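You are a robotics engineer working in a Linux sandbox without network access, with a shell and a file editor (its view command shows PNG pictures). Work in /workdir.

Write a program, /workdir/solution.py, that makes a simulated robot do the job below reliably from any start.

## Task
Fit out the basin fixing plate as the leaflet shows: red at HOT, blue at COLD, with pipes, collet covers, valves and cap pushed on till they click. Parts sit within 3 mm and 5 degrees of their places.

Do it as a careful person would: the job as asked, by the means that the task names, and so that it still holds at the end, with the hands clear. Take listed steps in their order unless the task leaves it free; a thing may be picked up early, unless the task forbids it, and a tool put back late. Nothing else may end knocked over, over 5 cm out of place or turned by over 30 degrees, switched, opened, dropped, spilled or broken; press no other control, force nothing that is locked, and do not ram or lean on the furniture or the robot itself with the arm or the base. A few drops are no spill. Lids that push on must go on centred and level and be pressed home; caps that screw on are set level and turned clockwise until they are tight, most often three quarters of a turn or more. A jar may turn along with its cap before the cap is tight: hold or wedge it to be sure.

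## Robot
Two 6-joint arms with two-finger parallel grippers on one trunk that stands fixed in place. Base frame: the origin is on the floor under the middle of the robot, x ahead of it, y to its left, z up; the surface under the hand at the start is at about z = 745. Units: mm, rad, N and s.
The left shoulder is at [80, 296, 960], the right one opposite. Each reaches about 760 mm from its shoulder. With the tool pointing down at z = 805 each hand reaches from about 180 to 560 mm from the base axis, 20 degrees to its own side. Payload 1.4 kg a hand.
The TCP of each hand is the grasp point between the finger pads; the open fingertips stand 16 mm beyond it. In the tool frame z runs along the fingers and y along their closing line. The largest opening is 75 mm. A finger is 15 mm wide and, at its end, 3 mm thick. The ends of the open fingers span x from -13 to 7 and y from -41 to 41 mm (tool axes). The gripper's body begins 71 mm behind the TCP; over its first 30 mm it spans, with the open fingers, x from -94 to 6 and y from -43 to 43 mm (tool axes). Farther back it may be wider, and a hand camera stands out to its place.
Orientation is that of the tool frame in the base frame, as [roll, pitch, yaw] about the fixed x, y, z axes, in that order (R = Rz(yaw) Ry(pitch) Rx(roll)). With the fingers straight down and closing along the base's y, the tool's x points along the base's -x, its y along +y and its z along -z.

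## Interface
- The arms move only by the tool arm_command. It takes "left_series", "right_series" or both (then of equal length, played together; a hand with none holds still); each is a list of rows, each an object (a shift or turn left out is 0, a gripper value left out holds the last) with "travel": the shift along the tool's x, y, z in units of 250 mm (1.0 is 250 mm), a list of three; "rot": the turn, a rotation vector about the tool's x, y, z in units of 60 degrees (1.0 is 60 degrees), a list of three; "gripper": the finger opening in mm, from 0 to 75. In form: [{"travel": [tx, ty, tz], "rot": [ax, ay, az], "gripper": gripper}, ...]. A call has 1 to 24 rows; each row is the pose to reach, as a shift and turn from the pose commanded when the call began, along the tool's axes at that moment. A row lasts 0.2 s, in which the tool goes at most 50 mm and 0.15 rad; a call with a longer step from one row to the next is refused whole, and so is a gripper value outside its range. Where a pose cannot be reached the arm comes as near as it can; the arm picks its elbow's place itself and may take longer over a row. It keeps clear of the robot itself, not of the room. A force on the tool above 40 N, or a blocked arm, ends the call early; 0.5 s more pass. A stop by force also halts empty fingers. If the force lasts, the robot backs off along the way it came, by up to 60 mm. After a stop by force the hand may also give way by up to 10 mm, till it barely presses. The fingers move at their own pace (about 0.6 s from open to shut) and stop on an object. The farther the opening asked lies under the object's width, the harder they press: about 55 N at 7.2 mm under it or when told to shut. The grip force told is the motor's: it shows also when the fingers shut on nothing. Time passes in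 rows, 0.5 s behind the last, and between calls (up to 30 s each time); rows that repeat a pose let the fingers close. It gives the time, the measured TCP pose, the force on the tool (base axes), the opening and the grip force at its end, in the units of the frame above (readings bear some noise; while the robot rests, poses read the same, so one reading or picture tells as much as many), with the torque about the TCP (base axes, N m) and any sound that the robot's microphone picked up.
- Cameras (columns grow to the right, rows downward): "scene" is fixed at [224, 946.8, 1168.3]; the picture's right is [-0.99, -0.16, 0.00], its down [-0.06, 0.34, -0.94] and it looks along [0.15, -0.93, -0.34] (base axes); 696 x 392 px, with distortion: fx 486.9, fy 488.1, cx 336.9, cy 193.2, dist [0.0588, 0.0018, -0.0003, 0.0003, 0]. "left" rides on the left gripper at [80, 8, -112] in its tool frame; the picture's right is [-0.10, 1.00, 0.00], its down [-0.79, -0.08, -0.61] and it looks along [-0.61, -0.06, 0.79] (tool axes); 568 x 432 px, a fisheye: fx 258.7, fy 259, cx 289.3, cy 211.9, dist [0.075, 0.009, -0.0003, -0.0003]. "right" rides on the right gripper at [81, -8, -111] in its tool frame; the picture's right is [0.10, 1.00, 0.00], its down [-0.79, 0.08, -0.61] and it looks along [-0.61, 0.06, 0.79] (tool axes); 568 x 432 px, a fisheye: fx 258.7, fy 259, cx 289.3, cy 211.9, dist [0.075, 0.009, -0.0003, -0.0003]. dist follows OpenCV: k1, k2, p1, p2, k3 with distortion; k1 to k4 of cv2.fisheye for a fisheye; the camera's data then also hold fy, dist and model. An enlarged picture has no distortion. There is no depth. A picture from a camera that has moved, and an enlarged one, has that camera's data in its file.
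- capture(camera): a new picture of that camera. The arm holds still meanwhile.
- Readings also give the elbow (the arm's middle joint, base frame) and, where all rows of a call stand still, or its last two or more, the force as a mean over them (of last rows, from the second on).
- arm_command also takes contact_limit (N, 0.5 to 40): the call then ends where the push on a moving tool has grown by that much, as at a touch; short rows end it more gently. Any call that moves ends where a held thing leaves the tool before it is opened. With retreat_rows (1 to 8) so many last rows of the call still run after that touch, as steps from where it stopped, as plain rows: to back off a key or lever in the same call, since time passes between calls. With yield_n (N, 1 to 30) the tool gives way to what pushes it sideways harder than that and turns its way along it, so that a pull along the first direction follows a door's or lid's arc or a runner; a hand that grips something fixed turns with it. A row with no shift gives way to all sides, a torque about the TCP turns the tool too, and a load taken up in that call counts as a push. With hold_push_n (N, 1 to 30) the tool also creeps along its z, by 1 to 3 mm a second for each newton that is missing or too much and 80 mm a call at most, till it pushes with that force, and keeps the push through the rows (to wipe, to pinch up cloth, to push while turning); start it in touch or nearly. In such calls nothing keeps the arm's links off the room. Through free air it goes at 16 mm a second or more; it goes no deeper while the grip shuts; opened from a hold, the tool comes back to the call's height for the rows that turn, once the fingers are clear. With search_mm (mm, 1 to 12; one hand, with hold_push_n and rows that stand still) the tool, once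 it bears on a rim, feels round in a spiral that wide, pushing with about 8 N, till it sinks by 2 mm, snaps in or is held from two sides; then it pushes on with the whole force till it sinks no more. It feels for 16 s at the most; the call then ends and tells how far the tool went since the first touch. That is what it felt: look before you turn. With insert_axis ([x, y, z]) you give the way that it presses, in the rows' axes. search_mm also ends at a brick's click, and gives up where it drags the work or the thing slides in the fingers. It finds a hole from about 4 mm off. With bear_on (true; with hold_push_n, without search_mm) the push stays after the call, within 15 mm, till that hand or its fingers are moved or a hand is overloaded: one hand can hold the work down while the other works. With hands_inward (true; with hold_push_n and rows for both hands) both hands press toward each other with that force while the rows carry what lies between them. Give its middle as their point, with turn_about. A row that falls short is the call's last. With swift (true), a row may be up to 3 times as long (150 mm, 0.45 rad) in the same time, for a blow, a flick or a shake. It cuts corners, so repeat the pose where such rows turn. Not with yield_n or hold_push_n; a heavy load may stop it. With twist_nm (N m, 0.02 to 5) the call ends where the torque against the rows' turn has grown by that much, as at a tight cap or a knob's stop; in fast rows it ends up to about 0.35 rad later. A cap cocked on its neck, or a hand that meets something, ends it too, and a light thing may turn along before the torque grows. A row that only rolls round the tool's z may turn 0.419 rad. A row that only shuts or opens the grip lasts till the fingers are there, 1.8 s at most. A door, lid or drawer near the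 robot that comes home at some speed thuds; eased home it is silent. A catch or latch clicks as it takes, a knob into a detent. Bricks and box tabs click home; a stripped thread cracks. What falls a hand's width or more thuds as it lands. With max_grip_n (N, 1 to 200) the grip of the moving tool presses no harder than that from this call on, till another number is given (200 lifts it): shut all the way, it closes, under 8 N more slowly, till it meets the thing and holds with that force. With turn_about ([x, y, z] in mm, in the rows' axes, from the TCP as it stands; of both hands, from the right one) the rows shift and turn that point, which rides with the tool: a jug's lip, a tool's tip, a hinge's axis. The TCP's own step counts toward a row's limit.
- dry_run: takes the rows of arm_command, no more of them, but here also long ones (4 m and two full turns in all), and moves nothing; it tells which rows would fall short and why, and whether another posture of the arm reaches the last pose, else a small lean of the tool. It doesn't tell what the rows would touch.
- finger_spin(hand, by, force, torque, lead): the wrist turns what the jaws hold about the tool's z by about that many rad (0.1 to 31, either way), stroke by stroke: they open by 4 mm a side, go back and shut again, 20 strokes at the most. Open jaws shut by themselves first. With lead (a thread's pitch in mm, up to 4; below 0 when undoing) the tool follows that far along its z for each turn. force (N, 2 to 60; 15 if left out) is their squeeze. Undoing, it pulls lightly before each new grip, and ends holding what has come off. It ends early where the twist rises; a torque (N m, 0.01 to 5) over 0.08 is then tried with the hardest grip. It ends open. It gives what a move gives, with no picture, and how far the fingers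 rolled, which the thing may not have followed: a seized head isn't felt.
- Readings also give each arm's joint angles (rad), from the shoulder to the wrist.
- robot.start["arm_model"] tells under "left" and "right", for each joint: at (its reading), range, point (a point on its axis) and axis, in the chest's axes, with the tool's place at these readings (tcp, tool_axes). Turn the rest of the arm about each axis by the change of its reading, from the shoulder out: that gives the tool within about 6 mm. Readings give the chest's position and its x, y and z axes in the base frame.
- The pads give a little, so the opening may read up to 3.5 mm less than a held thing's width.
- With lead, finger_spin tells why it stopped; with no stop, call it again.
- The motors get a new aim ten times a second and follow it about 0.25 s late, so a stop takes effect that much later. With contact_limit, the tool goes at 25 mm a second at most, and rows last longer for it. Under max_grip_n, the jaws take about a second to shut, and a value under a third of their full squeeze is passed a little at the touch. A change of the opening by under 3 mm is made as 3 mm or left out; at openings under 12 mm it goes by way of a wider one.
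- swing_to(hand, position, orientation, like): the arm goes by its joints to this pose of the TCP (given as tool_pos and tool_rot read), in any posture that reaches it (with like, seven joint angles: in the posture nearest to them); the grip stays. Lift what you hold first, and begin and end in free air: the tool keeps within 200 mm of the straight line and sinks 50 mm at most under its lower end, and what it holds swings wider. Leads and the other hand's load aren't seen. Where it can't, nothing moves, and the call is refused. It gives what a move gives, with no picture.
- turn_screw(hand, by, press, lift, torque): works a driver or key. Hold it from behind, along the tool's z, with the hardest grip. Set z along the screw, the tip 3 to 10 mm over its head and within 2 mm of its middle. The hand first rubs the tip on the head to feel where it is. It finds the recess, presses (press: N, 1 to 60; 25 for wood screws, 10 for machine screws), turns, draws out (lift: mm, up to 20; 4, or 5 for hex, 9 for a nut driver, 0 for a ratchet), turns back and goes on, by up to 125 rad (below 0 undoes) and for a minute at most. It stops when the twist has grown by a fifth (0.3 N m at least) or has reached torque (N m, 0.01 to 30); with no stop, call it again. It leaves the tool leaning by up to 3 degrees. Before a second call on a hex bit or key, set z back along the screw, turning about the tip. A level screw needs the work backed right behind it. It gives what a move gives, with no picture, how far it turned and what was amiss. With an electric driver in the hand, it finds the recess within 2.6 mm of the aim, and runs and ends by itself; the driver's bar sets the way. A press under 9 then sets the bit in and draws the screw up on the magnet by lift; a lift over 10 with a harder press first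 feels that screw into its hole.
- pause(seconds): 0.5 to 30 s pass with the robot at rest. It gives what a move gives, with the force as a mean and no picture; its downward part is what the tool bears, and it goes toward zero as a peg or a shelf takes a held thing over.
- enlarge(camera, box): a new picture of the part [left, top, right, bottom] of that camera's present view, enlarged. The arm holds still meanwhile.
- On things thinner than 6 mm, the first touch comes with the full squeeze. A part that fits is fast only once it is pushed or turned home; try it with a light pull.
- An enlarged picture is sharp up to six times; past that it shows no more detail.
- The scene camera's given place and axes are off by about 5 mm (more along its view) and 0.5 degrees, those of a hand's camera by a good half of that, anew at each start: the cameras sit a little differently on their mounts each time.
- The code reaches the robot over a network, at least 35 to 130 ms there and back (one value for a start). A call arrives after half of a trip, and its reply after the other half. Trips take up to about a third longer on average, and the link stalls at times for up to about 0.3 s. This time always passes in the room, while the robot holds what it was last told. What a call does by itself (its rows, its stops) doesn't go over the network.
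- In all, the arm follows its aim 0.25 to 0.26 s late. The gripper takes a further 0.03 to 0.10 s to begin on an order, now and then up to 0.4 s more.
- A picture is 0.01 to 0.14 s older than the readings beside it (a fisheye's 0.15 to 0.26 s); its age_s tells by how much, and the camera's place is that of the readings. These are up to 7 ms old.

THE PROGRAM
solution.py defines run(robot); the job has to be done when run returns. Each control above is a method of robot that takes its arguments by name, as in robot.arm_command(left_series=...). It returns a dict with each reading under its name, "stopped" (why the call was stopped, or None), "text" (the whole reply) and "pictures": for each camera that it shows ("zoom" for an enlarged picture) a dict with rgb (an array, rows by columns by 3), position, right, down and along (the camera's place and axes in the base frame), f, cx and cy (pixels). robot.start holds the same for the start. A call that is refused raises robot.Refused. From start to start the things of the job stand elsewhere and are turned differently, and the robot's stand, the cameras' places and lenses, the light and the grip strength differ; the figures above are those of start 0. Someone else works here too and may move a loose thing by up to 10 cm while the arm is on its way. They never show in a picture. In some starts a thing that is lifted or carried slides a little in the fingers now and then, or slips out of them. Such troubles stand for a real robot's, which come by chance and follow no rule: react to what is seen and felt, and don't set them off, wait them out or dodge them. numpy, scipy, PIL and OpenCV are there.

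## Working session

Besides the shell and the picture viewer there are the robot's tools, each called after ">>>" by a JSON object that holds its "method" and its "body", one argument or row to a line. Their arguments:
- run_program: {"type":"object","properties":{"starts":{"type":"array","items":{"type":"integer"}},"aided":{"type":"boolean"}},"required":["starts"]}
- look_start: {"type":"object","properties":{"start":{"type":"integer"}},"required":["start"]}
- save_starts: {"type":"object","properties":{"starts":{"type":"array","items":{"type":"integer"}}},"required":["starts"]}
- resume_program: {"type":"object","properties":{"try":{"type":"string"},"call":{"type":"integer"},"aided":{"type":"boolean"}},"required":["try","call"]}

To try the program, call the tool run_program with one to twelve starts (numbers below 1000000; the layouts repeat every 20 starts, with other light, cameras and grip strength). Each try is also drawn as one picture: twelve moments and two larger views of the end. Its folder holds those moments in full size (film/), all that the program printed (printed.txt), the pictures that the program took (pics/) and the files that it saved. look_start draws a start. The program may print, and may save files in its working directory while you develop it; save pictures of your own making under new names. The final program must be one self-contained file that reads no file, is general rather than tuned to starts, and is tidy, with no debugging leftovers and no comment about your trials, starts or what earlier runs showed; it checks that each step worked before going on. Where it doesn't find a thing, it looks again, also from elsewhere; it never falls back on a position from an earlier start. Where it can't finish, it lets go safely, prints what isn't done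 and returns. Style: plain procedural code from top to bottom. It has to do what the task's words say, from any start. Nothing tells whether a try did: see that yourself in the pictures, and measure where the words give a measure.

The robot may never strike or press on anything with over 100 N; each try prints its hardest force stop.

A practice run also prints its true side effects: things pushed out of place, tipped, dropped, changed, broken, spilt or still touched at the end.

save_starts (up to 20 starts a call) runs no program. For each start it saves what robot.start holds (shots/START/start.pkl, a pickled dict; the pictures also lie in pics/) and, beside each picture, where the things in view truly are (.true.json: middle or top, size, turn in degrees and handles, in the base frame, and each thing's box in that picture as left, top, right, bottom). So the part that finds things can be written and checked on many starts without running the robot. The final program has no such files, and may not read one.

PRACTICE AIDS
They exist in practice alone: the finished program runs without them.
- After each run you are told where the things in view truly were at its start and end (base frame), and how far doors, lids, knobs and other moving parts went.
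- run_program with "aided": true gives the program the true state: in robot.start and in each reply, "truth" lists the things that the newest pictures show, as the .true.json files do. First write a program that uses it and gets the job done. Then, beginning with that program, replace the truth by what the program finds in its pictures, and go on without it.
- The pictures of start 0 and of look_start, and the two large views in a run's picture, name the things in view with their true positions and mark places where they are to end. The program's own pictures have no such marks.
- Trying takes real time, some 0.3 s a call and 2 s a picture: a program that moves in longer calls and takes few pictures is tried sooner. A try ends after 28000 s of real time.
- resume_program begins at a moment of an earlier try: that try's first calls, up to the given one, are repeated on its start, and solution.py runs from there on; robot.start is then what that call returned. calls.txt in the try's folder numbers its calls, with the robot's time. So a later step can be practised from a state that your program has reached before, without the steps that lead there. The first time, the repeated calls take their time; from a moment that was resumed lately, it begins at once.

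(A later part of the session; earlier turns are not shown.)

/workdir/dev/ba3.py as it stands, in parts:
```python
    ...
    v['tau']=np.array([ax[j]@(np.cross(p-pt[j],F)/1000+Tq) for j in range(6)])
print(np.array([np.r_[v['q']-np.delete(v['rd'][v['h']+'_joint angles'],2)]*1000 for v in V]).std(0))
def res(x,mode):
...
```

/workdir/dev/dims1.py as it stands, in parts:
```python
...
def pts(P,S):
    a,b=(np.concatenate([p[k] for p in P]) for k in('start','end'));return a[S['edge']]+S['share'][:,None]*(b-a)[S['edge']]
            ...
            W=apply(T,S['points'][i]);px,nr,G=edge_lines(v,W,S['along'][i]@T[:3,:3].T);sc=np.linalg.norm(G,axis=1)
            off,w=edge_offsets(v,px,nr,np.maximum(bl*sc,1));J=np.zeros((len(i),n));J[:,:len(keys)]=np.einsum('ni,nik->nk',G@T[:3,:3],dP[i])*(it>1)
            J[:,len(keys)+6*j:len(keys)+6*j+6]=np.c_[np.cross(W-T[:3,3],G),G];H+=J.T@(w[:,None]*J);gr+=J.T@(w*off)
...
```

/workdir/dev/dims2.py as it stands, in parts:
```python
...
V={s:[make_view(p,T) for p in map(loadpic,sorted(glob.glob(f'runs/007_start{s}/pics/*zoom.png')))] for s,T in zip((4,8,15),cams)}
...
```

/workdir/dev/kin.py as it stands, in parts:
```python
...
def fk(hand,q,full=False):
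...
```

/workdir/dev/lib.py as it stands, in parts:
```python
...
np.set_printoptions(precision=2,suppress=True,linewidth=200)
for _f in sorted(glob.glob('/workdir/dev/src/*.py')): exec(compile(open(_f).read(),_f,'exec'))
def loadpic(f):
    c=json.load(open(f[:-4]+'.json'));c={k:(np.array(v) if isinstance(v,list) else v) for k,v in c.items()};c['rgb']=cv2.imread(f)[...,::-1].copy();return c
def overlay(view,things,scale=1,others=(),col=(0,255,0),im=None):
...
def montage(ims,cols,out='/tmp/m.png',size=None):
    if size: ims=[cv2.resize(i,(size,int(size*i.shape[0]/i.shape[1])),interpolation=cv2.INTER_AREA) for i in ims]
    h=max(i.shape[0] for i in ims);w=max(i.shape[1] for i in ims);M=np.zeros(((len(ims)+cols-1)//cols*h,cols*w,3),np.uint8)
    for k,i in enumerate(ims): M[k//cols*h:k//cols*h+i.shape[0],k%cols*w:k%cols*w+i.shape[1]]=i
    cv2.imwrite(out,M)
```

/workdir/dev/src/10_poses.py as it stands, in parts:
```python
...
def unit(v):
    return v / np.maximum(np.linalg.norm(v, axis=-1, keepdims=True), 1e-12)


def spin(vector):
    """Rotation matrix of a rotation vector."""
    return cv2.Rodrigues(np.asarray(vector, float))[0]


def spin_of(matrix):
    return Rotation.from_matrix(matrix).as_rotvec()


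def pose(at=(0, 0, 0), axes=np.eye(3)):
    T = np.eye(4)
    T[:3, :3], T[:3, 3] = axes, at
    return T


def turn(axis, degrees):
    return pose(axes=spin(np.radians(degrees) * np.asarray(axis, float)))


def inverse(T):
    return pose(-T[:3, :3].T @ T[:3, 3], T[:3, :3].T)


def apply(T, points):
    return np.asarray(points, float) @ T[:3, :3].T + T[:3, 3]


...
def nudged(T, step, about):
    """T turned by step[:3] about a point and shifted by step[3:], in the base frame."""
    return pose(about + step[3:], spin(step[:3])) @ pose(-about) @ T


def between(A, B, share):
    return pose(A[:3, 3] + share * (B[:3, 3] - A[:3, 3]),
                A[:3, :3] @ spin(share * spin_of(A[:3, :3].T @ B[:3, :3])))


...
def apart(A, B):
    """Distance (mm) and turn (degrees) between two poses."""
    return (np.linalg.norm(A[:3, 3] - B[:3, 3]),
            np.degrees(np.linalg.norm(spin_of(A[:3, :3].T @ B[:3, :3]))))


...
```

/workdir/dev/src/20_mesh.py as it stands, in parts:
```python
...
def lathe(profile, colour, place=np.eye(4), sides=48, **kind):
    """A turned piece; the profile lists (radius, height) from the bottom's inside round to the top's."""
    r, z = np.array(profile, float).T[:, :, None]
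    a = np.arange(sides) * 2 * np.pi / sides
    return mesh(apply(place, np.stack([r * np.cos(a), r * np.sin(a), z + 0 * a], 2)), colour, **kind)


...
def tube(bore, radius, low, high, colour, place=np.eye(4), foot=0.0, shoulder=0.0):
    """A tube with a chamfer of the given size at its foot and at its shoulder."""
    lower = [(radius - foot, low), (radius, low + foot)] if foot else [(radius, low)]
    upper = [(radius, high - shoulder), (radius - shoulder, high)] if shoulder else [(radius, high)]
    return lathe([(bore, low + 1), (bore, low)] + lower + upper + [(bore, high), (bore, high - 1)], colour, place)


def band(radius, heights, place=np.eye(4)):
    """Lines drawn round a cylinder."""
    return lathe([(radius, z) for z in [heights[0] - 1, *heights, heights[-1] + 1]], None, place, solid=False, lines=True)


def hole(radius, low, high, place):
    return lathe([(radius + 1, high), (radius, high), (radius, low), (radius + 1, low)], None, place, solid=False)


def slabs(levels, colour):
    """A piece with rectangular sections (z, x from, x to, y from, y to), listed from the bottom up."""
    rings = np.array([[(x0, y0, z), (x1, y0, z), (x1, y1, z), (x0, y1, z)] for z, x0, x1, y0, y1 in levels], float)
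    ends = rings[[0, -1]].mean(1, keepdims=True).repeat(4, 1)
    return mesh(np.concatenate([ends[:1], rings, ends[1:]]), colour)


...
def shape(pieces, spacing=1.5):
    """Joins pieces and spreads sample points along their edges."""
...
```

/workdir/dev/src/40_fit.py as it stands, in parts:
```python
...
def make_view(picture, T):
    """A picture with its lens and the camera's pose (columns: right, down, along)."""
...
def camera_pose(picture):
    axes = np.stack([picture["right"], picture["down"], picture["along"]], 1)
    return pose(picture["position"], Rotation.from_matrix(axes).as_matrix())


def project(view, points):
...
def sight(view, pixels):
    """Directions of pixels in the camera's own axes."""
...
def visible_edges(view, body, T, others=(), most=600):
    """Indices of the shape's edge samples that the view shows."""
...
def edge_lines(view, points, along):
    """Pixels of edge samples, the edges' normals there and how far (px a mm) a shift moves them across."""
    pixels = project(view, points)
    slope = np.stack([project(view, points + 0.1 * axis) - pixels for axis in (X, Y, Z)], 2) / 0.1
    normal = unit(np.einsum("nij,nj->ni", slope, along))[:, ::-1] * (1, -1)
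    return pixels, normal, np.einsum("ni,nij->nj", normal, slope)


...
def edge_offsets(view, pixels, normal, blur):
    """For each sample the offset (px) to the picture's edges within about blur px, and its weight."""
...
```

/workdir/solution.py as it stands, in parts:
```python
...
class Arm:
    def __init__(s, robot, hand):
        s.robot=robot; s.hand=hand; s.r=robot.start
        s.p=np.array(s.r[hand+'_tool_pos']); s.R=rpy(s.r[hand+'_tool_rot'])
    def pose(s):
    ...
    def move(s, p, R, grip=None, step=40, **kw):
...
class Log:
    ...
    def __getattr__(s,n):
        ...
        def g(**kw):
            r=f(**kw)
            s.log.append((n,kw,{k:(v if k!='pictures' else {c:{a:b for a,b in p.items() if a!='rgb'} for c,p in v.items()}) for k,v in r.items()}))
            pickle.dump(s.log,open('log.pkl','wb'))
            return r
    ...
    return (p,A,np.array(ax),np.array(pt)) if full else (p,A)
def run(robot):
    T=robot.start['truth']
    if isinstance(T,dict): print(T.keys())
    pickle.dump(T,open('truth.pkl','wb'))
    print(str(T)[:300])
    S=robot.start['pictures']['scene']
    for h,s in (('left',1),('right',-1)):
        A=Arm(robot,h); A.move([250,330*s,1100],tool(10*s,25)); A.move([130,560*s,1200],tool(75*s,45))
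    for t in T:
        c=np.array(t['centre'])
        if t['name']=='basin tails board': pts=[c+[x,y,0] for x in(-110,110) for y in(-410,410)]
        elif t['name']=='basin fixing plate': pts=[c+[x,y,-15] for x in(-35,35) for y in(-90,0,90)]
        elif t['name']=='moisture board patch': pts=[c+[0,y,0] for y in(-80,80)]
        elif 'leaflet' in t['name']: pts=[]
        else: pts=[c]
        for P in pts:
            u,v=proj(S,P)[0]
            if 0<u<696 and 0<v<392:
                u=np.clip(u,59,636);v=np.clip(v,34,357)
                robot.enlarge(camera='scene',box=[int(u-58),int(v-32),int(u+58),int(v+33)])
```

View /tmp/m.png

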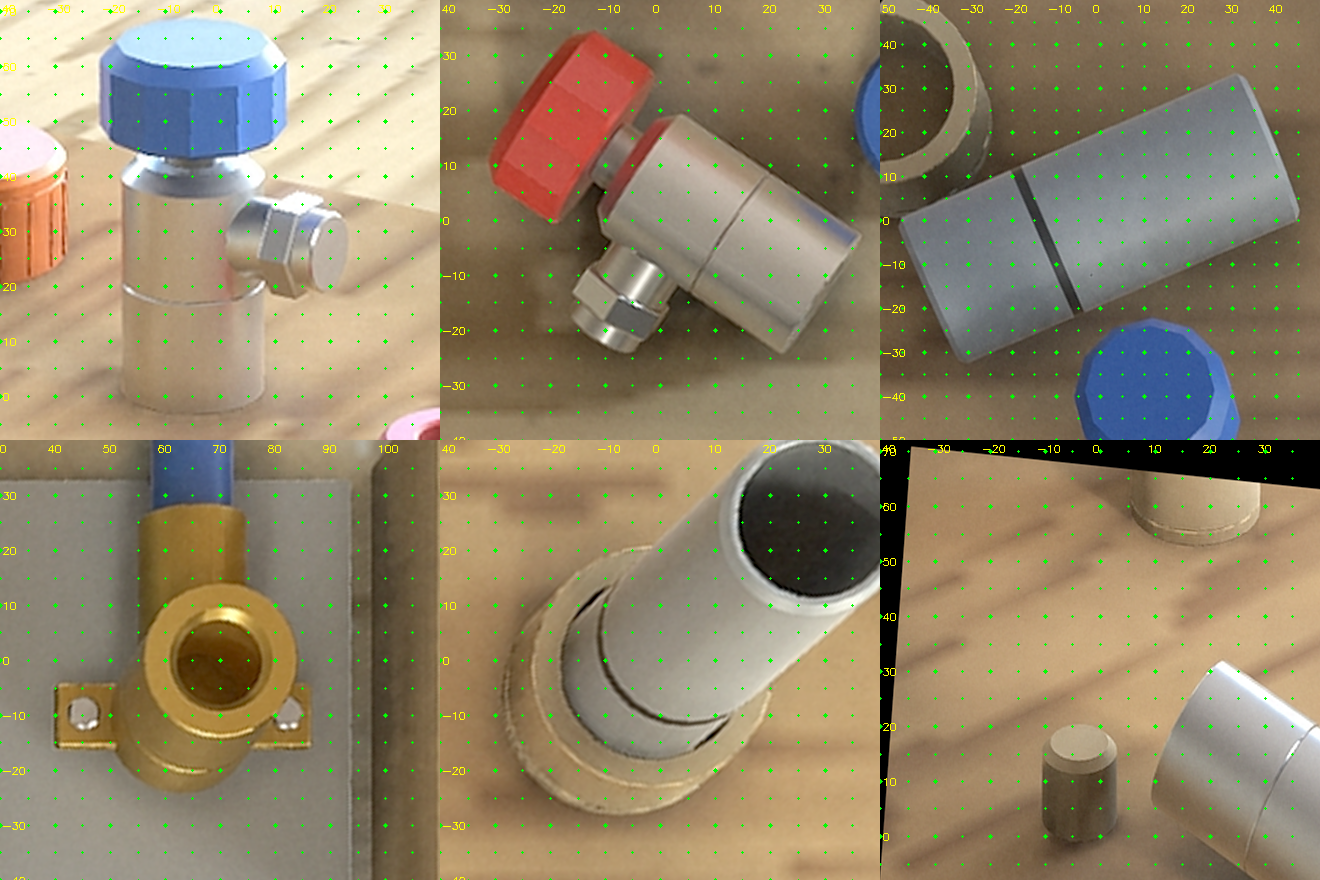

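```bash
cd /workdir; cat > dev/dims3.py <<'EOF'
from dims2 import *
from dims1 import pts
def valve(d):
    g=type('o',(),d);O=pose((0,0,g.oz))@turn(Y,-90)
    return [lathe([(8,1),(8,0),(g.r,0),(g.r,g.z1),(g.r2,g.z2),(0,g.z2)],'c'),band(g.r,[g.seam]),rod(g.sr,g.z2,g.h0,'c'),
      lathe([(0,g.h0),(g.hr-1,g.h0),(g.hr,g.h0+1),(g.hr,g.h1),(g.hr2,63),(0,63)],'r'),rod(g.ro,11,g.ol,'c',O),rod(g.nr,g.n0,g.n1,'c',O@turn(Z,g.ph),6)]
def ring(R,H):
    def f(d):
        g=type('o',(),d);return [lathe([(g.b,1),(g.b,0),(R,0),(R,g.z),(g.r,H),(g.b,H),(g.b,H-1)],'c')]
    return f
def cap(d):
    g=type('o',(),d);return [lathe([(16,1),(16,0),(g.R,0),(g.R,g.z),(g.r,20),(0,20)],'c')]
def waste(d):
    g=type('o',(),d);return [tube(g.b,16,0,85,'c',foot=g.f,shoulder=g.s),band(16,[g.m0,g.m1])]
def pipe(d):
    g=type('o',(),d);return [tube(g.b,7.5,0,95,'c',foot=.8,shoulder=g.s),band(7.5,[g.m0,g.m1])]
def cup(d):
    g=type('o',(),d);return [tube(g.b,g.r,0,g.h,'c')]
def peg(d):
    g=type('o',(),d);return [lathe([(0,0),(g.R,0),(g.R,g.z),(g.r,g.h),(0,g.h)],'c')]
def lying(c,az,half,roll=0,tilt=90): return pose(c)@turn(Z,az)@turn(Y,tilt)@turn(Z,roll)@pose((0,0,-half))
jobs=[(valve,dict(oz=30,r=13,z1=42,r2=9,z2=45,seam=20,sr=5,h0=49,hr=16.7,h1=60.5,hr2=14,ro=7.5,ol=29,nr=10,n0=19,n1=25,ph=0),[(4,pose((540,-315,757))),(8,pose((490,-215,757))),(15,pose((490,-365,757))),(15,lying((326,247,759.5),55,31.5,-90,85))]),
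(ring(25,12),dict(b=9,z=8.5,r=21),[(4,pose((504,352,757))),(4,pose((327,28,745))),(8,pose((470,503,757))),(15,pose((514,220,757)))]),
(ring(28,11),dict(b=17.3,z=8.5,r=25),[(4,pose((449,-181,757))),(8,pose((467,-286,757))),(15,pose((496,-449,757)))]),
(ring(15,10),dict(b=8.3,z=8.5,r=13.5),[(4,pose((474,-298,757))),(4,pose((336,113,745))),(8,pose((432,-112,757))),(8,pose((281,183,745))),(15,pose((300,-277,745)))]),
(cap,dict(R=20.3,z=18,r=18.5),[(4,pose((615,-351,757))),(8,pose((573,-300,757))),(15,pose((609,-406,757)))]),
(waste,dict(b=14,f=1,s=1,m0=28,m1=30),[(8,lying((550,-195,773),-66,42.5)),(15,pose((580,-295,760)))]),
(pipe,dict(b=5.3,s=.8,m0=22,m1=24),[(4,pose((530,210,760))),(8,pose((480,310,760))),(15,pose((480,160,760)))]),
(cup,dict(b=17.5,r=21.5,h=16),[(4,pose((630,-245,757))),(8,pose((580,-145,757)))]),
(peg,dict(R=6.7,z=14,r=5,h=16),[(4,pose((465,290,757))),(8,pose((415,390,757)))])]
ims=[]
for f,d,inst in jobs:
    keys=list(d);inst=[[min(V[s],key=lambda c:np.linalg.norm(project(c,T[:3,3])-[348,195])),T,T] for s,T in inst]
    for it,bl in enumerate([2,2,1.5,1.5,1,1,1,.7,.7,.5,.5,.4,.4,.3,.3,.3]):
        S=shape(f(d),.7);dP=np.stack([(pts(f({**d,k:d[k]+.01}),S)-S['points'])/.01 for k in keys],2)
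        n=len(keys)+6*len(inst);H=np.eye(n);gr=np.zeros(n)
        for j,(v,T,T0) in enumerate(inst):
            i=visible_edges(v,S,T,most=2000);W=apply(T,S['points'][i]);px,nr,G=edge_lines(v,W,S['along'][i]@T[:3,:3].T);sc=np.linalg.norm(G,axis=1)
            off,w=edge_offsets(v,px,nr,np.maximum(bl*sc,.8));J=np.zeros((len(i),n));J[:,:len(keys)]=np.einsum('ni,nik->nk',G@T[:3,:3],dP[i])*(it>3)
            a=len(keys)+6*j;J[:,a:a+6]=np.c_[np.cross(W-T[:3,3],G),G];H+=J.T@(w[:,None]*J);gr+=J.T@(w*off)
            pr=np.array([1e7*(T0[2,2]>.9)+1e3]*2+[1e3,0,0,1e3]);H[a:a+6,a:a+6]+=np.diag(pr);gr[a:a+6]+=pr*np.r_[spin_of(T0[:3,:3]@T[:3,:3].T),T0[:3,3]-T[:3,3]]
        x=np.linalg.solve(H,gr)
        for k,e in zip(keys,x): d[k]+=e
        for j,st in enumerate(inst): st[1]=nudged(st[1],x[len(keys)+6*j:][:6],st[1][:3,3])
    print({k:round(float(v),1) for k,v in d.items()})
    for v,T,_ in inst[:1]+(inst[-1:] if f in(valve,waste) else []):
        u,w=project(v,apply(T,S['middle']))[0].astype(int);im=np.pad(overlay(v,[(S,T)]),((200,200),(200,200),(0,0)));ims.append(im[w+60:w+340,u+60:u+340])
montage(ims,4)
EOF
rm -f /tmp/m.png; python3 dev/dims3.py
```

```text
{'oz': 29.5, 'r': 12.9, 'z1': 39.0, 'r2': 4.6, 'z2': 42.6, 'seam': 20.5, 'sr': 3.8, 'h0': 46.8, 'hr': 16.7, 'h1': 60.0, 'hr2': 13.7, 'ro': 6.5, 'ol': 29.0, 'nr': 10.0, 'n0': 19.9, 'n1': 25.3, 'ph': -9.2}
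{'b': 8.6, 'z': 8.3, 'r': 21.5}
{'b': 16.7, 'z': 8.5, 'r': 25.5}
{'b': 8.3, 'z': 8.2, 'r': 13.7}
{'R': 20.6, 'z': 18.1, 'r': 19.2}
{'b': 13.4, 'f': -0.0, 's': 0.6, 'm0': 28.2, 'm1': 30.7}
{'b': 5.4, 's': 1.7, 'm0': 21.8, 'm1': 24.6}
{'b': 16.7, 'r': 21.9, 'h': 15.5}
{'R': 6.8, 'z': 13.8, 'r': 5.3, 'h': 15.4}
```

View /tmp/m.png

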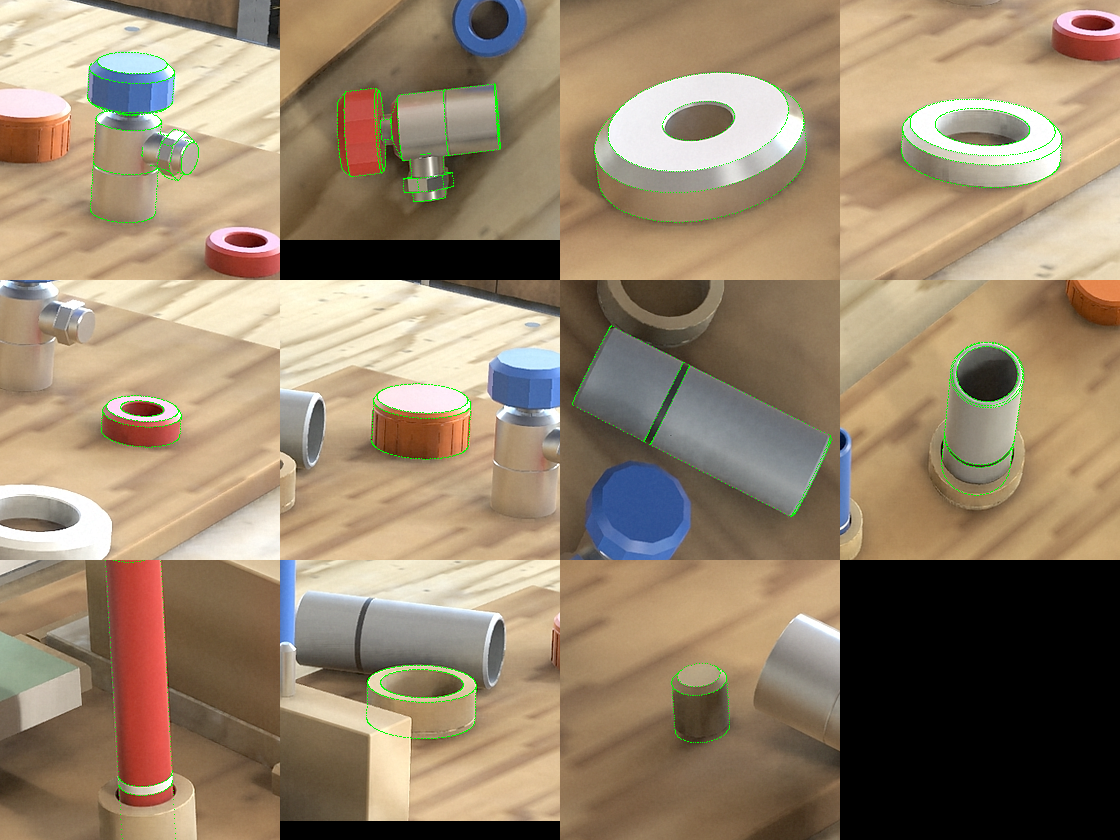

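```bash
cd /workdir
cat > dev/src/30_models.py <<'EOF'


# ---------------------------------------------------------------- the kit and the hand
# The work frame has its origin on the board's top under the middle of the plate,
# x away from the labels, y toward HOT and z up. A part's z is its axis, from its foot.

BENCH = -12.0
PITCH = 70.0
FLOOR = 28.0
BRASS_TOP = 50.0
WASTE_TOP = 56.0
BLOCK_TOP = 64.0
PATCH_TOP = BLOCK_TOP + 12
PIPE_TOP = FLOOR + 95
WASTE_PIPE_TOP = FLOOR + 85


def plate_shape():
    pieces = [box((-70, 70), (-130, 130), (0, 12), "wood"), box((-40, 45), (-102.5, 102.5), (12, 14), "grey"),
              tube(17.8, 21, 14, WASTE_TOP, "grey"), band(21, [27.5]),
              rod(15, 18, 70, "grey", pose((0, 0, 30)) @ turn(Y, 90))]
    for side, colour in ((1, "red"), (-1, "blue")):
        socket = pose((0, side * PITCH, 0))
        inlet = socket @ pose((0, 0, 24)) @ turn(Y, 90)
        pieces += [box((-47.8, 47.8), (side * 106.3, side * 129.7), (12, BLOCK_TOP), "wood"),
                   tube(0.5, 3.5, BLOCK_TOP, 83, "grey", pose((0, side * 118, 0)), shoulder=2.3),
                   tube(9.4, 14, 14, BRASS_TOP, "brass", socket), band(14, [27.5], socket),
                   rod(10, 12, 36, "brass", inlet), rod(7.5, 36, 70, colour, inlet),
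                   box((-65, -47), (side * 48, side * 92), (11, 12.1), colour)]
    return shape(pieces)


def board_shape():
    pieces = [box((-160, 120), (-440, 440), (BENCH, 0), "wood"), tube(16.8, 22, 0, 15.5, "wood", pose((50, -265, 0)))]
    pieces += [tube(8.5, 13.3, 0, 22, "wood", pose((x, y, 0))) for x, y in ((-50, 190), (65, -190))]
    pieces += [tube(0.5, 6.8, 0, 15.5, "wood", pose((x, y, 0)), shoulder=1.5) for x, y in ((-115, 270), (-40, -335))]
    pieces += [box((25, 95), (y - 6, y + 6), (0, 16), "wood") for y in (210, 370)]
    for sx in (1, -1):
        for sy in (1, -1):
            pieces += [box((sx * 71, sx * 79.5), (sy * 107, sy * 131), (0, 9), "wood"),
                       box((sx * 46, sx * 79.5), (sy * 131, sy * 139.5), (0, 9), "wood")]
    return shape(pieces)


def valve_shape(colour):
    outlet = pose((0, 0, 29.5)) @ turn(Y, -90)
    return shape([tube(8, 13, 0, 42, "chrome", shoulder=3), band(13, [20.3]), rod(4, 42, 47, "chrome"),
                  lathe([(0, 47), (15.5, 47), (16.7, 48.2), (16.7, 60), (13.7, 63), (0, 63)], colour),
                  rod(6.5, 11, 29, "chrome", outlet), rod(8.5, 20, 25.3, "chrome", outlet)])


def patch_shape():
    holes = [hole(r, 0, 12, pose((0, y, 0))) for r, y in ((18.5, 0), (10, PITCH), (10, -PITCH), (4.3, 118), (4.3, -118))]
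    return shape([box((-45, 45), (-130, 130), (0, 12), "green")] + holes)


def part_shape(kind, colour):
    if kind == "valve":
        return valve_shape(colour)
    if kind == "patch":
        return patch_shape()
    return shape({"pipe": [tube(5.4, 7.5, 0, 95, colour, foot=0.9, shoulder=0.9), band(7.5, [22, 24.5])],
                  "waste": [tube(13.6, 16, 0, 85, colour, foot=0.9, shoulder=0.9), band(16, [28, 30.6])],
                  "cover": [tube(8.2, 15, 0, 10, colour, shoulder=1.5)],
                  "rose": [tube(8.5, 25, 0, 12, colour, shoulder=3.5)],
                  "collar": [tube(16.8, 28, 0, 11, colour, shoulder=2.5)],
                  "cap": [lathe([(16.5, 1), (16.5, 0), (20.5, 0), (20.5, 18.2), (19, 20), (0, 20)], colour)]}[kind])


FINGER_SECTIONS = [(-71, -94, 7, 0, 22.5), (-58, -94, 7, 0, 22.5), (-50, -68, 7, 0, 22.5), (-35, -47, 7, 0, 17),
                   (-10, -28, 7, 0, 6.8), (10, -12, 7, 0, 3.8), (16, -7, 5.5, 0, 2.8)]


def finger_shape(side):
    """A finger in the tool's axes, with its gripping face at y = 0."""
    levels = [(z, x0, x1, *sorted((side * y0, side * y1))) for z, x0, x1, y0, y1 in FINGER_SECTIONS]
    return shape([slabs(levels[a:b], "black") for a, b in ((0, 3), (2, 4), (3, 5), (4, 7))])


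def palm_shape(side):
    """The gripper's body, wrist and camera in the tool's axes."""
    wrist = pose((-44, 0, 0))
    return shape([box((-84, 7), (-43, 43), (-91, -71), "black"), rod(30, -200, -91, "black", wrist, 12),
                  box((-88, -60), (-16, 16), (-115, -91), "black"), box((-125, -60), (-32, 32), (-200, -125), "black"),
                  box((-20, 75), (side * 8 - 8, side * 8 + 8), (-134, -116), "black"),
                  rod(17, -30, 2, "black", pose((80, side * 8, -112)) @ turn(Y, -37.6), 8)])


def skin(body, spacing):
    """Points spread over the faces of a shape's hulls."""
    points = []
    for hull in body["hulls"]:
        for a, b, c in hull["corners"][ConvexHull(hull["corners"]).simplices]:
            n = int(max(np.linalg.norm(b - a), np.linalg.norm(c - a), np.linalg.norm(c - b)) / spacing * 2) + 1
            u, v = np.triu_indices(n + 1)
            points.append(a + np.outer(u / n, b - a) + np.outer(1 - v / n, c - a))
    points = np.concatenate([body["corners"]] + points)
    return points[np.unique((points / spacing).round(), axis=0, return_index=True)[1]]


PLATE = plate_shape()
BOARD = board_shape()
BENCH_TOP = shape([box((-600, 600), (-900, 900), (BENCH - 60, BENCH), "wood")])
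PLINTH = shape([box((-200, 125), (-430, 430), (700, 895), "black")])
FINGERS = {side: finger_shape(side) for side in (1, -1)}
SIDE = {"left": 1, "right": -1}
PALM = {hand: palm_shape(side) for hand, side in SIDE.items()}
EOF
cat > dev/src/50_arm.py <<'EOF'


# ---------------------------------------------------------------- the arms

JOINT_LOW = np.array([-2.583, -1.536, 0.035, -1.536, 0.035, -2.059])
JOINT_HIGH = np.array([3.019, 2.059, 3.054, 1.536, 3.107, 2.059])
UPPER_ARM, FOREARM, WRIST = 264.0, np.array([245.0, 0, 60]), 74.0
TOOL_OFFSET = np.array([44.0, 0, 166.3])
TOOL_AXES = np.array([[0, 0, 1.0], [0, 1, 0], [-1, 0, 0]])
FRICTION = np.array([0.004, 0.018, 0.010, 0.011, 0.011, 0.012])
ERROR_SPREAD = np.r_[[0.04] * 6, [0.004] * 3, [0.002] * 6, [0.006] * 3, [4.0] * 3]

WORLD = {}
ARM = {}
PART = {}


class Trouble(Exception):
    """A step did not work out."""


def tool_axes(azimuth, tilt):
    """The tool pointing down, leaned by tilt so that it points toward the azimuth, the camera behind it."""
    return (turn(Z, azimuth) @ turn(Y, 180 - tilt))[:3, :3]


def chain(hand, q):
    """Points of the shoulder, elbow, forearm's end and wrist, and the tool's pose, in the robot's frame."""
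    side = SIDE[hand]
    R = spin(-side * q[0] * Z)
    shoulder = np.array([60, 300 * side, 960]) + 20 * R[:, 0]
    elbow = shoulder + R @ spin(q[1] * Y) @ (UPPER_ARM * Z)
    R = R @ spin((q[1] + q[2] - np.pi / 2) * Y)
    end = elbow + R @ FOREARM
    R = R @ spin(q[3] * Y)
    wrist = end + WRIST * R[:, 0]
    R = R @ spin(side * (q[4] - np.pi / 2) * Z) @ TOOL_AXES @ spin(-side * q[5] * Z)
    return np.array([shoulder, elbow, end, wrist]), pose(wrist + R @ TOOL_OFFSET, R)


def joints_for(hand, T):
    """Joint angles for a tool pose in the robot's frame; the elbow's is NaN where it is too far."""
    side = SIDE[hand]
    x, y, z = T[:3, 3] - T[:3, :3] @ TOOL_OFFSET - (60, 300 * side, 960)
    swing = np.arctan2(y, x)
    R = spin(-swing * Z) @ T[:3, :3]
    pitch, yaw = np.arctan2(-R[2, 2], R[0, 2]), np.arcsin(np.clip(R[1, 2], -1, 1))
    out, up = np.hypot(x, y) - 20 - WRIST * np.cos(pitch), z + WRIST * np.sin(pitch)
    fore = np.linalg.norm(FOREARM)
    cosine = (out ** 2 + up ** 2 - UPPER_ARM ** 2 - fore ** 2) / (2 * UPPER_ARM * fore)
    bend = np.arccos(cosine) if abs(cosine) <= 1 else np.nan
    shoulder = np.arctan2(out, up) - np.arctan2(fore * np.sin(bend), UPPER_ARM + fore * np.cos(bend))
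    elbow = bend + np.arctan2(FOREARM[2], FOREARM[0])
    rest = (spin(pitch * Y) @ spin(yaw * Z) @ TOOL_AXES).T @ R
    return np.array([-side * swing, shoulder, elbow, pitch - shoulder - elbow + np.pi / 2,
                     np.pi / 2 + side * yaw, -side * np.arctan2(rest[1, 0], rest[0, 0])])


def joint_error(hand, q, lean, error):
    """True minus read joint angles: offsets, sag under the arm's weight and play against the last move."""
    points, T = chain(hand, q)
    weights = np.vstack([(points[:-1] + points[1:]) / 2, apply(T, (-44, 0, -100))])
    outward = np.array([np.cos(q[0]), -SIDE[hand] * np.sin(q[0]), 0])
    load = [((weights[j:] - points[j]) @ outward) @ np.array([14, 10, 4.5, 10])[j:] / 1000 for j in range(3)]
    return error[:6] + np.r_[0, error[6:9] * load, 0, 0] - error[9:15] * lean


def true_tool(hand, q, lean, error):
    return WORLD["base"] @ chain(hand, q + joint_error(hand, q, lean, error))[1]


def true_mount(hand, error):
    return pose(error[18:21]) @ ARM[hand]["mount"] @ pose(axes=spin(error[15:18]))


def tool(hand):
    """Where the tool truly is, in the work frame."""
    arm = ARM[hand]
    return true_tool(hand, arm["q"], arm["lean"], arm["error"])


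def motor_angles(hand, T, lean=0.0):
    """The readings at which the tool is truly at T."""
    q = joints_for(hand, inverse(WORLD["base"]) @ T)
    return q if np.isnan(q).any() else q - joint_error(hand, q - ARM[hand]["error"][:6], lean, ARM[hand]["error"])


def ease(q):
    """How far (rad) joint angles stay from the joints' ends and from a stretched elbow."""
    return -1.0 if np.isnan(q).any() else min((q - JOINT_LOW).min(), (JOINT_HIGH - q).min(), (q[2] - 0.45) / 2)


def read_pose(reply, hand):
    return pose(reply[hand + "_tool_pos"], Rotation.from_euler("xyz", reply[hand + "_tool_rot"]).as_matrix())


def take_readings(reply):
    for hand, arm in ARM.items():
        q = joints_for(hand, read_pose(reply, hand))
        if np.isnan(q).any():
            q = np.delete(reply[hand + "_joint angles"], 2)
        step = q - arm["q"]
        arm["lean"] = np.where(abs(step) > 0.003, np.sign(step), arm["lean"])
        arm.update(q=q, opening=reply[hand + "_gripper_width"], force=np.array(reply[hand + "_contact_force"]))
    return reply


def wake(robot):
    WORLD.update(base=np.eye(4), plate=np.eye(4), leaflet=[])
    for hand in SIDE:
        T = read_pose(robot.start, hand)
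        ARM[hand] = dict(q=joints_for(hand, T), lean=np.zeros(6), aim=T, drift=np.zeros(6), slack=FRICTION.copy(),
                         error=np.zeros(len(ERROR_SPREAD)), held=None, grip=75.0,
                         mount=inverse(T) @ camera_pose(robot.start["pictures"][hand]))
    take_readings(robot.start)


def send(robot, hand, aims, grip=None, **options):
    """Plays commanded tool poses (robot's frame); returns the last reply."""
    arm = ARM[hand]
    steps = []
    for aim in aims:
        last = steps[-1] if steps else arm["aim"]
        distance, degrees = apart(last, aim)
        count = int(max(distance / 48, degrees / 8.3)) + 1
        steps += [between(last, aim, (k + 1) / count) for k in range(count)]
    for first in range(0, len(steps), 24):
        moves = [inverse(arm["aim"]) @ T for T in steps[first:first + 24]]
        rows = [{"travel": (T[:3, 3] / 250).tolist(), "rot": (spin_of(T[:3, :3]) * 3 / np.pi).tolist()} for T in moves]
        if grip is not None:
            rows[0]["gripper"] = arm["grip"] = float(grip)
        reply = take_readings(robot.arm_command(**{hand + "_series": rows}, **options))
        arm["aim"] = steps[first:first + 24][-1]
        reply["cut short"] = bool(reply["stopped"]) or "out of reach" in reply["text"]
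        if reply["cut short"] or "hold_push_n" in options:
            arm["aim"] = chain(hand, arm["q"] + arm["drift"])[1]
            break
    return reply


def follow(robot, hand, path, rest=2, grip=None, **options):
    """Takes the joints through a list of readings, aiming ahead of each joint by what its friction takes."""
    arm = ARM[hand]
    lead = np.clip((joints_for(hand, arm["aim"]) - arm["q"] - arm["drift"]) / arm["slack"], -1, 1)
    lead, last, aims = np.nan_to_num(lead), arm["q"], []
    for q in path:
        moving = abs(q - last) > 0.001
        lead, last = np.where(moving, np.sign(q - last), lead), np.where(moving, q, last)
        aims.append(chain(hand, q + arm["drift"] + lead * arm["slack"])[1])
    start = arm["q"]
    reply = send(robot, hand, aims + aims[-1:] * rest, grip, **options)
    if not reply["cut short"] and "hold_push_n" not in options:
        moved = abs(arm["q"] - start) > 0.003
        arm["drift"] = arm["drift"] + np.where(moved, path[-1] - arm["q"], 0).clip(-0.03, 0.03)
    return reply


def joint_line(start, end, step=0.09):
    count = int(abs(end - start).max() / step) + 1
    shares = np.sin(np.linspace(0, np.pi / 2, int(count * 1.3) + 2)[1:]) ** 2
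    return [start + share * (end - start) for share in shares]


def snap(robot, hand, point=None, radius=None):
    """A picture of the hand's camera; with a point, an enlarged one of the ball of that radius round it."""
    arm = ARM[hand]
    if point is None:
        picture = robot.capture(camera=hand)["pictures"][hand]
    else:
        lens = dict(arm["lens"], T=tool(hand) @ true_mount(hand, arm["error"]))
        ball = project(lens, point + radius * unit(np.array(np.meshgrid(*[(-1.0, 0, 1)] * 3)).reshape(3, -1).T))
        size = lens["rgb"].shape[1::-1]
        low, high = np.clip(ball.min(0), 0, np.subtract(size, 40)), np.clip(ball.max(0), 40, size)
        picture = robot.enlarge(camera=hand, box=[int(v) for v in (*low, *high)])["pictures"]["zoom"]
    view = make_view(picture, camera_pose(picture))
    q = joints_for(hand, view["T"] @ inverse(arm["mount"]))
    view.update(camera=hand, q=arm["q"] if np.isnan(q).any() else q, lean=arm["lean"], opening=arm["opening"])
    return placed(view)


def placed(view):
    """Sets a view's true camera pose, and the hand that shows in it, from its readings."""
    hand = view["camera"]
    view["tool"] = true_tool(hand, view["q"], view["lean"], ARM[hand]["error"])
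    view["T"] = view["tool"] @ true_mount(hand, ARM[hand]["error"])
    view["hand"] = fingers(view["tool"], view["opening"]) + [(dict(hulls=PALM[hand]["hulls"][:2]), view["tool"])]
    return view


def fingers(T, opening):
    return [(FINGERS[side], T @ pose((0, side * opening / 2, 0))) for side in (1, -1)]
EOF
cat > dev/harness.py <<'EOF'


# ================= DEV HARNESS (not in the final program) =================
import pickle as _pk, time as _tm, builtins as _bi, traceback as _tb
np.set_printoptions(precision=1, suppress=True, linewidth=220)
_LOG = open('log.txt', 'w')
_ST = dict(n=0, t=0.0, t0=_tm.time(), wait=0.0, robot=None)
def log(*a):
    _bi.print('[%d %.0fs]' % (_ST['n'], _ST['t']), *[round(float(x), 2) if isinstance(x, (float, np.floating)) else x for x in a], file=_LOG); _LOG.flush()
def print(*a):
    log(*a); _bi.print(*a)
def _slim(o):
    if isinstance(o, dict):
        if 'lab' in o: return {k: (v if k != 'rgb' else cv2.imencode('.jpg', v, [1, 97])[1]) for k, v in o.items() if k not in ('lab', 'hand', 'tints')}
        return {k: _slim(v) for k, v in o.items()}
    if isinstance(o, (list, tuple)): return type(o)(_slim(v) for v in o)
    return o
def dump(name, o):
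    _pk.dump(_slim(o), open(name + '.pkl', 'wb'))
class _Robot:
    def __init__(s, r): s._r = r; s.start = r.start; s.Refused = r.Refused
    def __getattr__(s, n):
        f = getattr(s._r, n)
        def g(**kw):
            t = _tm.time(); r = f(**kw); _ST['wait'] += _tm.time() - t; _ST['n'] += 1; _ST['t'] = r.get('time_s', _ST['t'])
            if 'truth' in r: _ST['truth'] = r['truth']
            ex = [l for l in r['text'].split('\n') if not l.startswith(('left_', 'right_', 'chest', 'time_s', 'left joints allow', 'right joints allow', 'taken')) and 'an f, cx' not in l]
            if ex or r.get('stopped'): log('   >>', n, {k: v for k, v in kw.items() if 'series' not in k}, r.get('stopped'), ex)
            return r
        return g
def run(robot):
    _ST['robot'] = _Robot(robot)
    try: dev_run(_ST['robot'])
    except Exception: print(_tb.format_exc()[-700:])
    log('real %.0f s, waiting %.0f s' % (_tm.time() - _ST['t0'], _ST['wait']))
EOF
cat > dev/build.py <<'EOF'
import sys,glob,re
src=''.join(open(f).read() for f in sorted(glob.glob('/workdir/dev/src/*.py')))
if len(sys.argv)>1 and sys.argv[1]!='final':
    src=src.replace('def run(robot)','def main_run(robot)').replace('#D ','')+open('/workdir/dev/harness.py').read()+open(sys.argv[1]).read()
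    for a in sys.argv[2:]: src+='\n'+a+'\n'
else:
    src=''.join(l for l in src.splitlines(True) if not l.lstrip().startswith('#D '))
compile(src,'solution.py','exec');open('/workdir/solution.py','w').write(src);print(len(src.splitlines()),'lines')
EOF
cat >> dev/lib.py <<'EOF'
def fat(o):
    if isinstance(o,dict):
        if 'fisheye' in o and 'rgb' in o:
            rgb=cv2.imdecode(o['rgb'],1);v=make_view(dict(rgb=rgb,f=1,cx=0,cy=0),None);return {**v,**{k:x for k,x in o.items() if k!='rgb'}}
        return {k:fat(v) for k,v in o.items()}
    if isinstance(o,(list,tuple)): return type(o)(fat(v) for v in o)
    return o
def undump(f): return fat(pickle.load(open(f,'rb')))
log=print
def dump(*a): pass
EOF
cat > dev/t_cal.py <<'EOF'
LOOKS = [(380, 330, 960, 10, 0, 0), (470, 400, 910, 15, 10, -50), (500, 300, 930, 0, 15, 45), (510, 170, 920, -15, 15, 0), (520, 60, 930, -30, 35, 0),
         (450, 60, 930, -65, 25, -40), (400, 80, 920, -25, 5, 60), (330, 150, 880, -20, 10, -60), (400, 230, 930, 30, 30, 20), (300, 300, 1000, 0, 25, 0)]
def dev_run(robot):
    wake(robot); views=[]
    rng=np.random.default_rng(0)
    for hand, s in SIDE.items():
        follow(robot, hand, joint_line(ARM[hand]['q'], np.array([-0.9,-0.3,1.7,1.1,1.57,0])))
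    for hand, s in SIDE.items():
        for k,(x,y,z,az,t,ro) in enumerate(LOOKS+[LOOKS[i] for i in rng.permutation(10)]):
            T = pose((x,y*s,z), tool_axes(az*s,t))@turn(Z,ro*s)
            q = motor_angles(hand,T); arm=ARM[hand]
            follow(robot, hand, joint_line(arm['q'],q), rest=3, grip=75 if k<10 else 20)
            v=snap(robot,hand); v['lag']=joints_for(hand,arm['aim'])-arm['q']; v['read']=arm['q']; views.append(v)
            log(hand,ease(q),'err',(arm['q']-q)*1000,'lag',v['lag']*1000,arm['lean'],tool(hand)[:3,3]-T[:3,3])
        arm['lens']=v
        for g in (75,40,12):
            send(robot,hand,[arm['aim']]*3,grip=g); views.append(snap(robot,hand,apply(tool(hand),(0,0,-5)),50))
        follow(robot, hand, joint_line(ARM[hand]['q'], np.array([-0.9,-0.3,1.7,1.1,1.57,0])),grip=75)
    dump('cal',dict(views=views,ARM=ARM,WORLD=WORLD))
EOF
cat > /tmp/t.py <<'EOF'
import sys;sys.path.insert(0,'/workdir/dev')
from lib import *
import kin
q=np.array([0.4,0.6,1.2,0.5,1.3,0.7])
for h in SIDE: T=chain(h,q)[1];print(joints_for(h,T),T[:3,3],kin.fk(h,q)[0])
print(tool_axes(20,30)-kin.tool(20,30))
exec(open('dev/t_cal.py').read())
print([round(ease(joints_for('left',pose((x,y,z),tool_axes(az,t))@turn(Z,ro))),2) for x,y,z,az,t,ro in LOOKS], chain('left',np.array([-0.9,-0.3,1.7,1.1,1.57,0])))
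c=loadpic('shots/0/pics/000_scene.png');v=make_view(c,camera_pose(c))
for px in ((441,133),(464,302),(463,345)):
    d=sight(v,np.array(px))[0]@v['T'][:3,:3].T
    for z in (893,850): print(px,z,v['T'][:3,3]+d*(z-v['T'][2,3])/d[2])
c=loadpic('shots/2/pics/000_scene.png');v=make_view(c,camera_pose(c))
for px in ((1205-696,112),(1181-696,388)):
    d=sight(v,np.array(px))[0]@v['T'][:3,:3].T
    for z in (893,850): print(px,z,v['T'][:3,3]+d*(z-v['T'][2,3])/d[2])
EOF
python3 /tmp/t.py; python3 dev/build.py dev/t_cal.py
```

```text
[0.4 0.6 1.2 0.5 1.3 0.7] [ 555.1    12.72 1004.54] [ 555.1    12.72 1004.54]
[0.4 0.6 1.2 0.5 1.3 0.7] [ 555.1   -12.72 1004.54] [ 555.1   -12.72 1004.54]
[[-0. -0.  0.]
 [-0.  0.  0.]
 [-0.  0. -0.]]
[np.float64(0.23), np.float64(0.47), np.float64(0.44), np.float64(0.3), np.float64(0.44), np.float64(0.42), np.float64(0.38), np.float64(0.79), np.float64(0.73), np.float64(0.53)] (array([[  72.43,  315.67,  960.  ],
       [  23.94,  254.55, 1212.21],
       [ 167.68,  435.69, 1312.98],
       [ 195.2 ,  470.38, 1253.69]]), array([[  -0.5 ,   -0.78,    0.37,  235.26],
       [  -0.63,    0.62,    0.47,  520.65],
       [  -0.6 ,   -0.  ,   -0.8 , 1094.13],
       [   0.  ,    0.  ,    0.  ,    1.  ]]))
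(441, 133) 893 [ 161.21 -280.89  893.  ]
(441, 133) 850 [ 151.4  -472.65  850.  ]
(464, 302) 893 [165.43 499.3  893.  ]
(464, 302) 850 [156.28 429.4  850.  ]
(463, 345) 893 [171.85 570.84 893.  ]
(463, 345) 850 [163.7  512.12 850.  ]
(509, 112) 893 [ 165.73 -324.26  893.  ]
(509, 112) 850 [ 160.3  -422.04  850.  ]
(485, 388) 893 [159.18 463.48 893.  ]
(485, 388) 850 [153.18 435.12 850.  ]
644 lines
```

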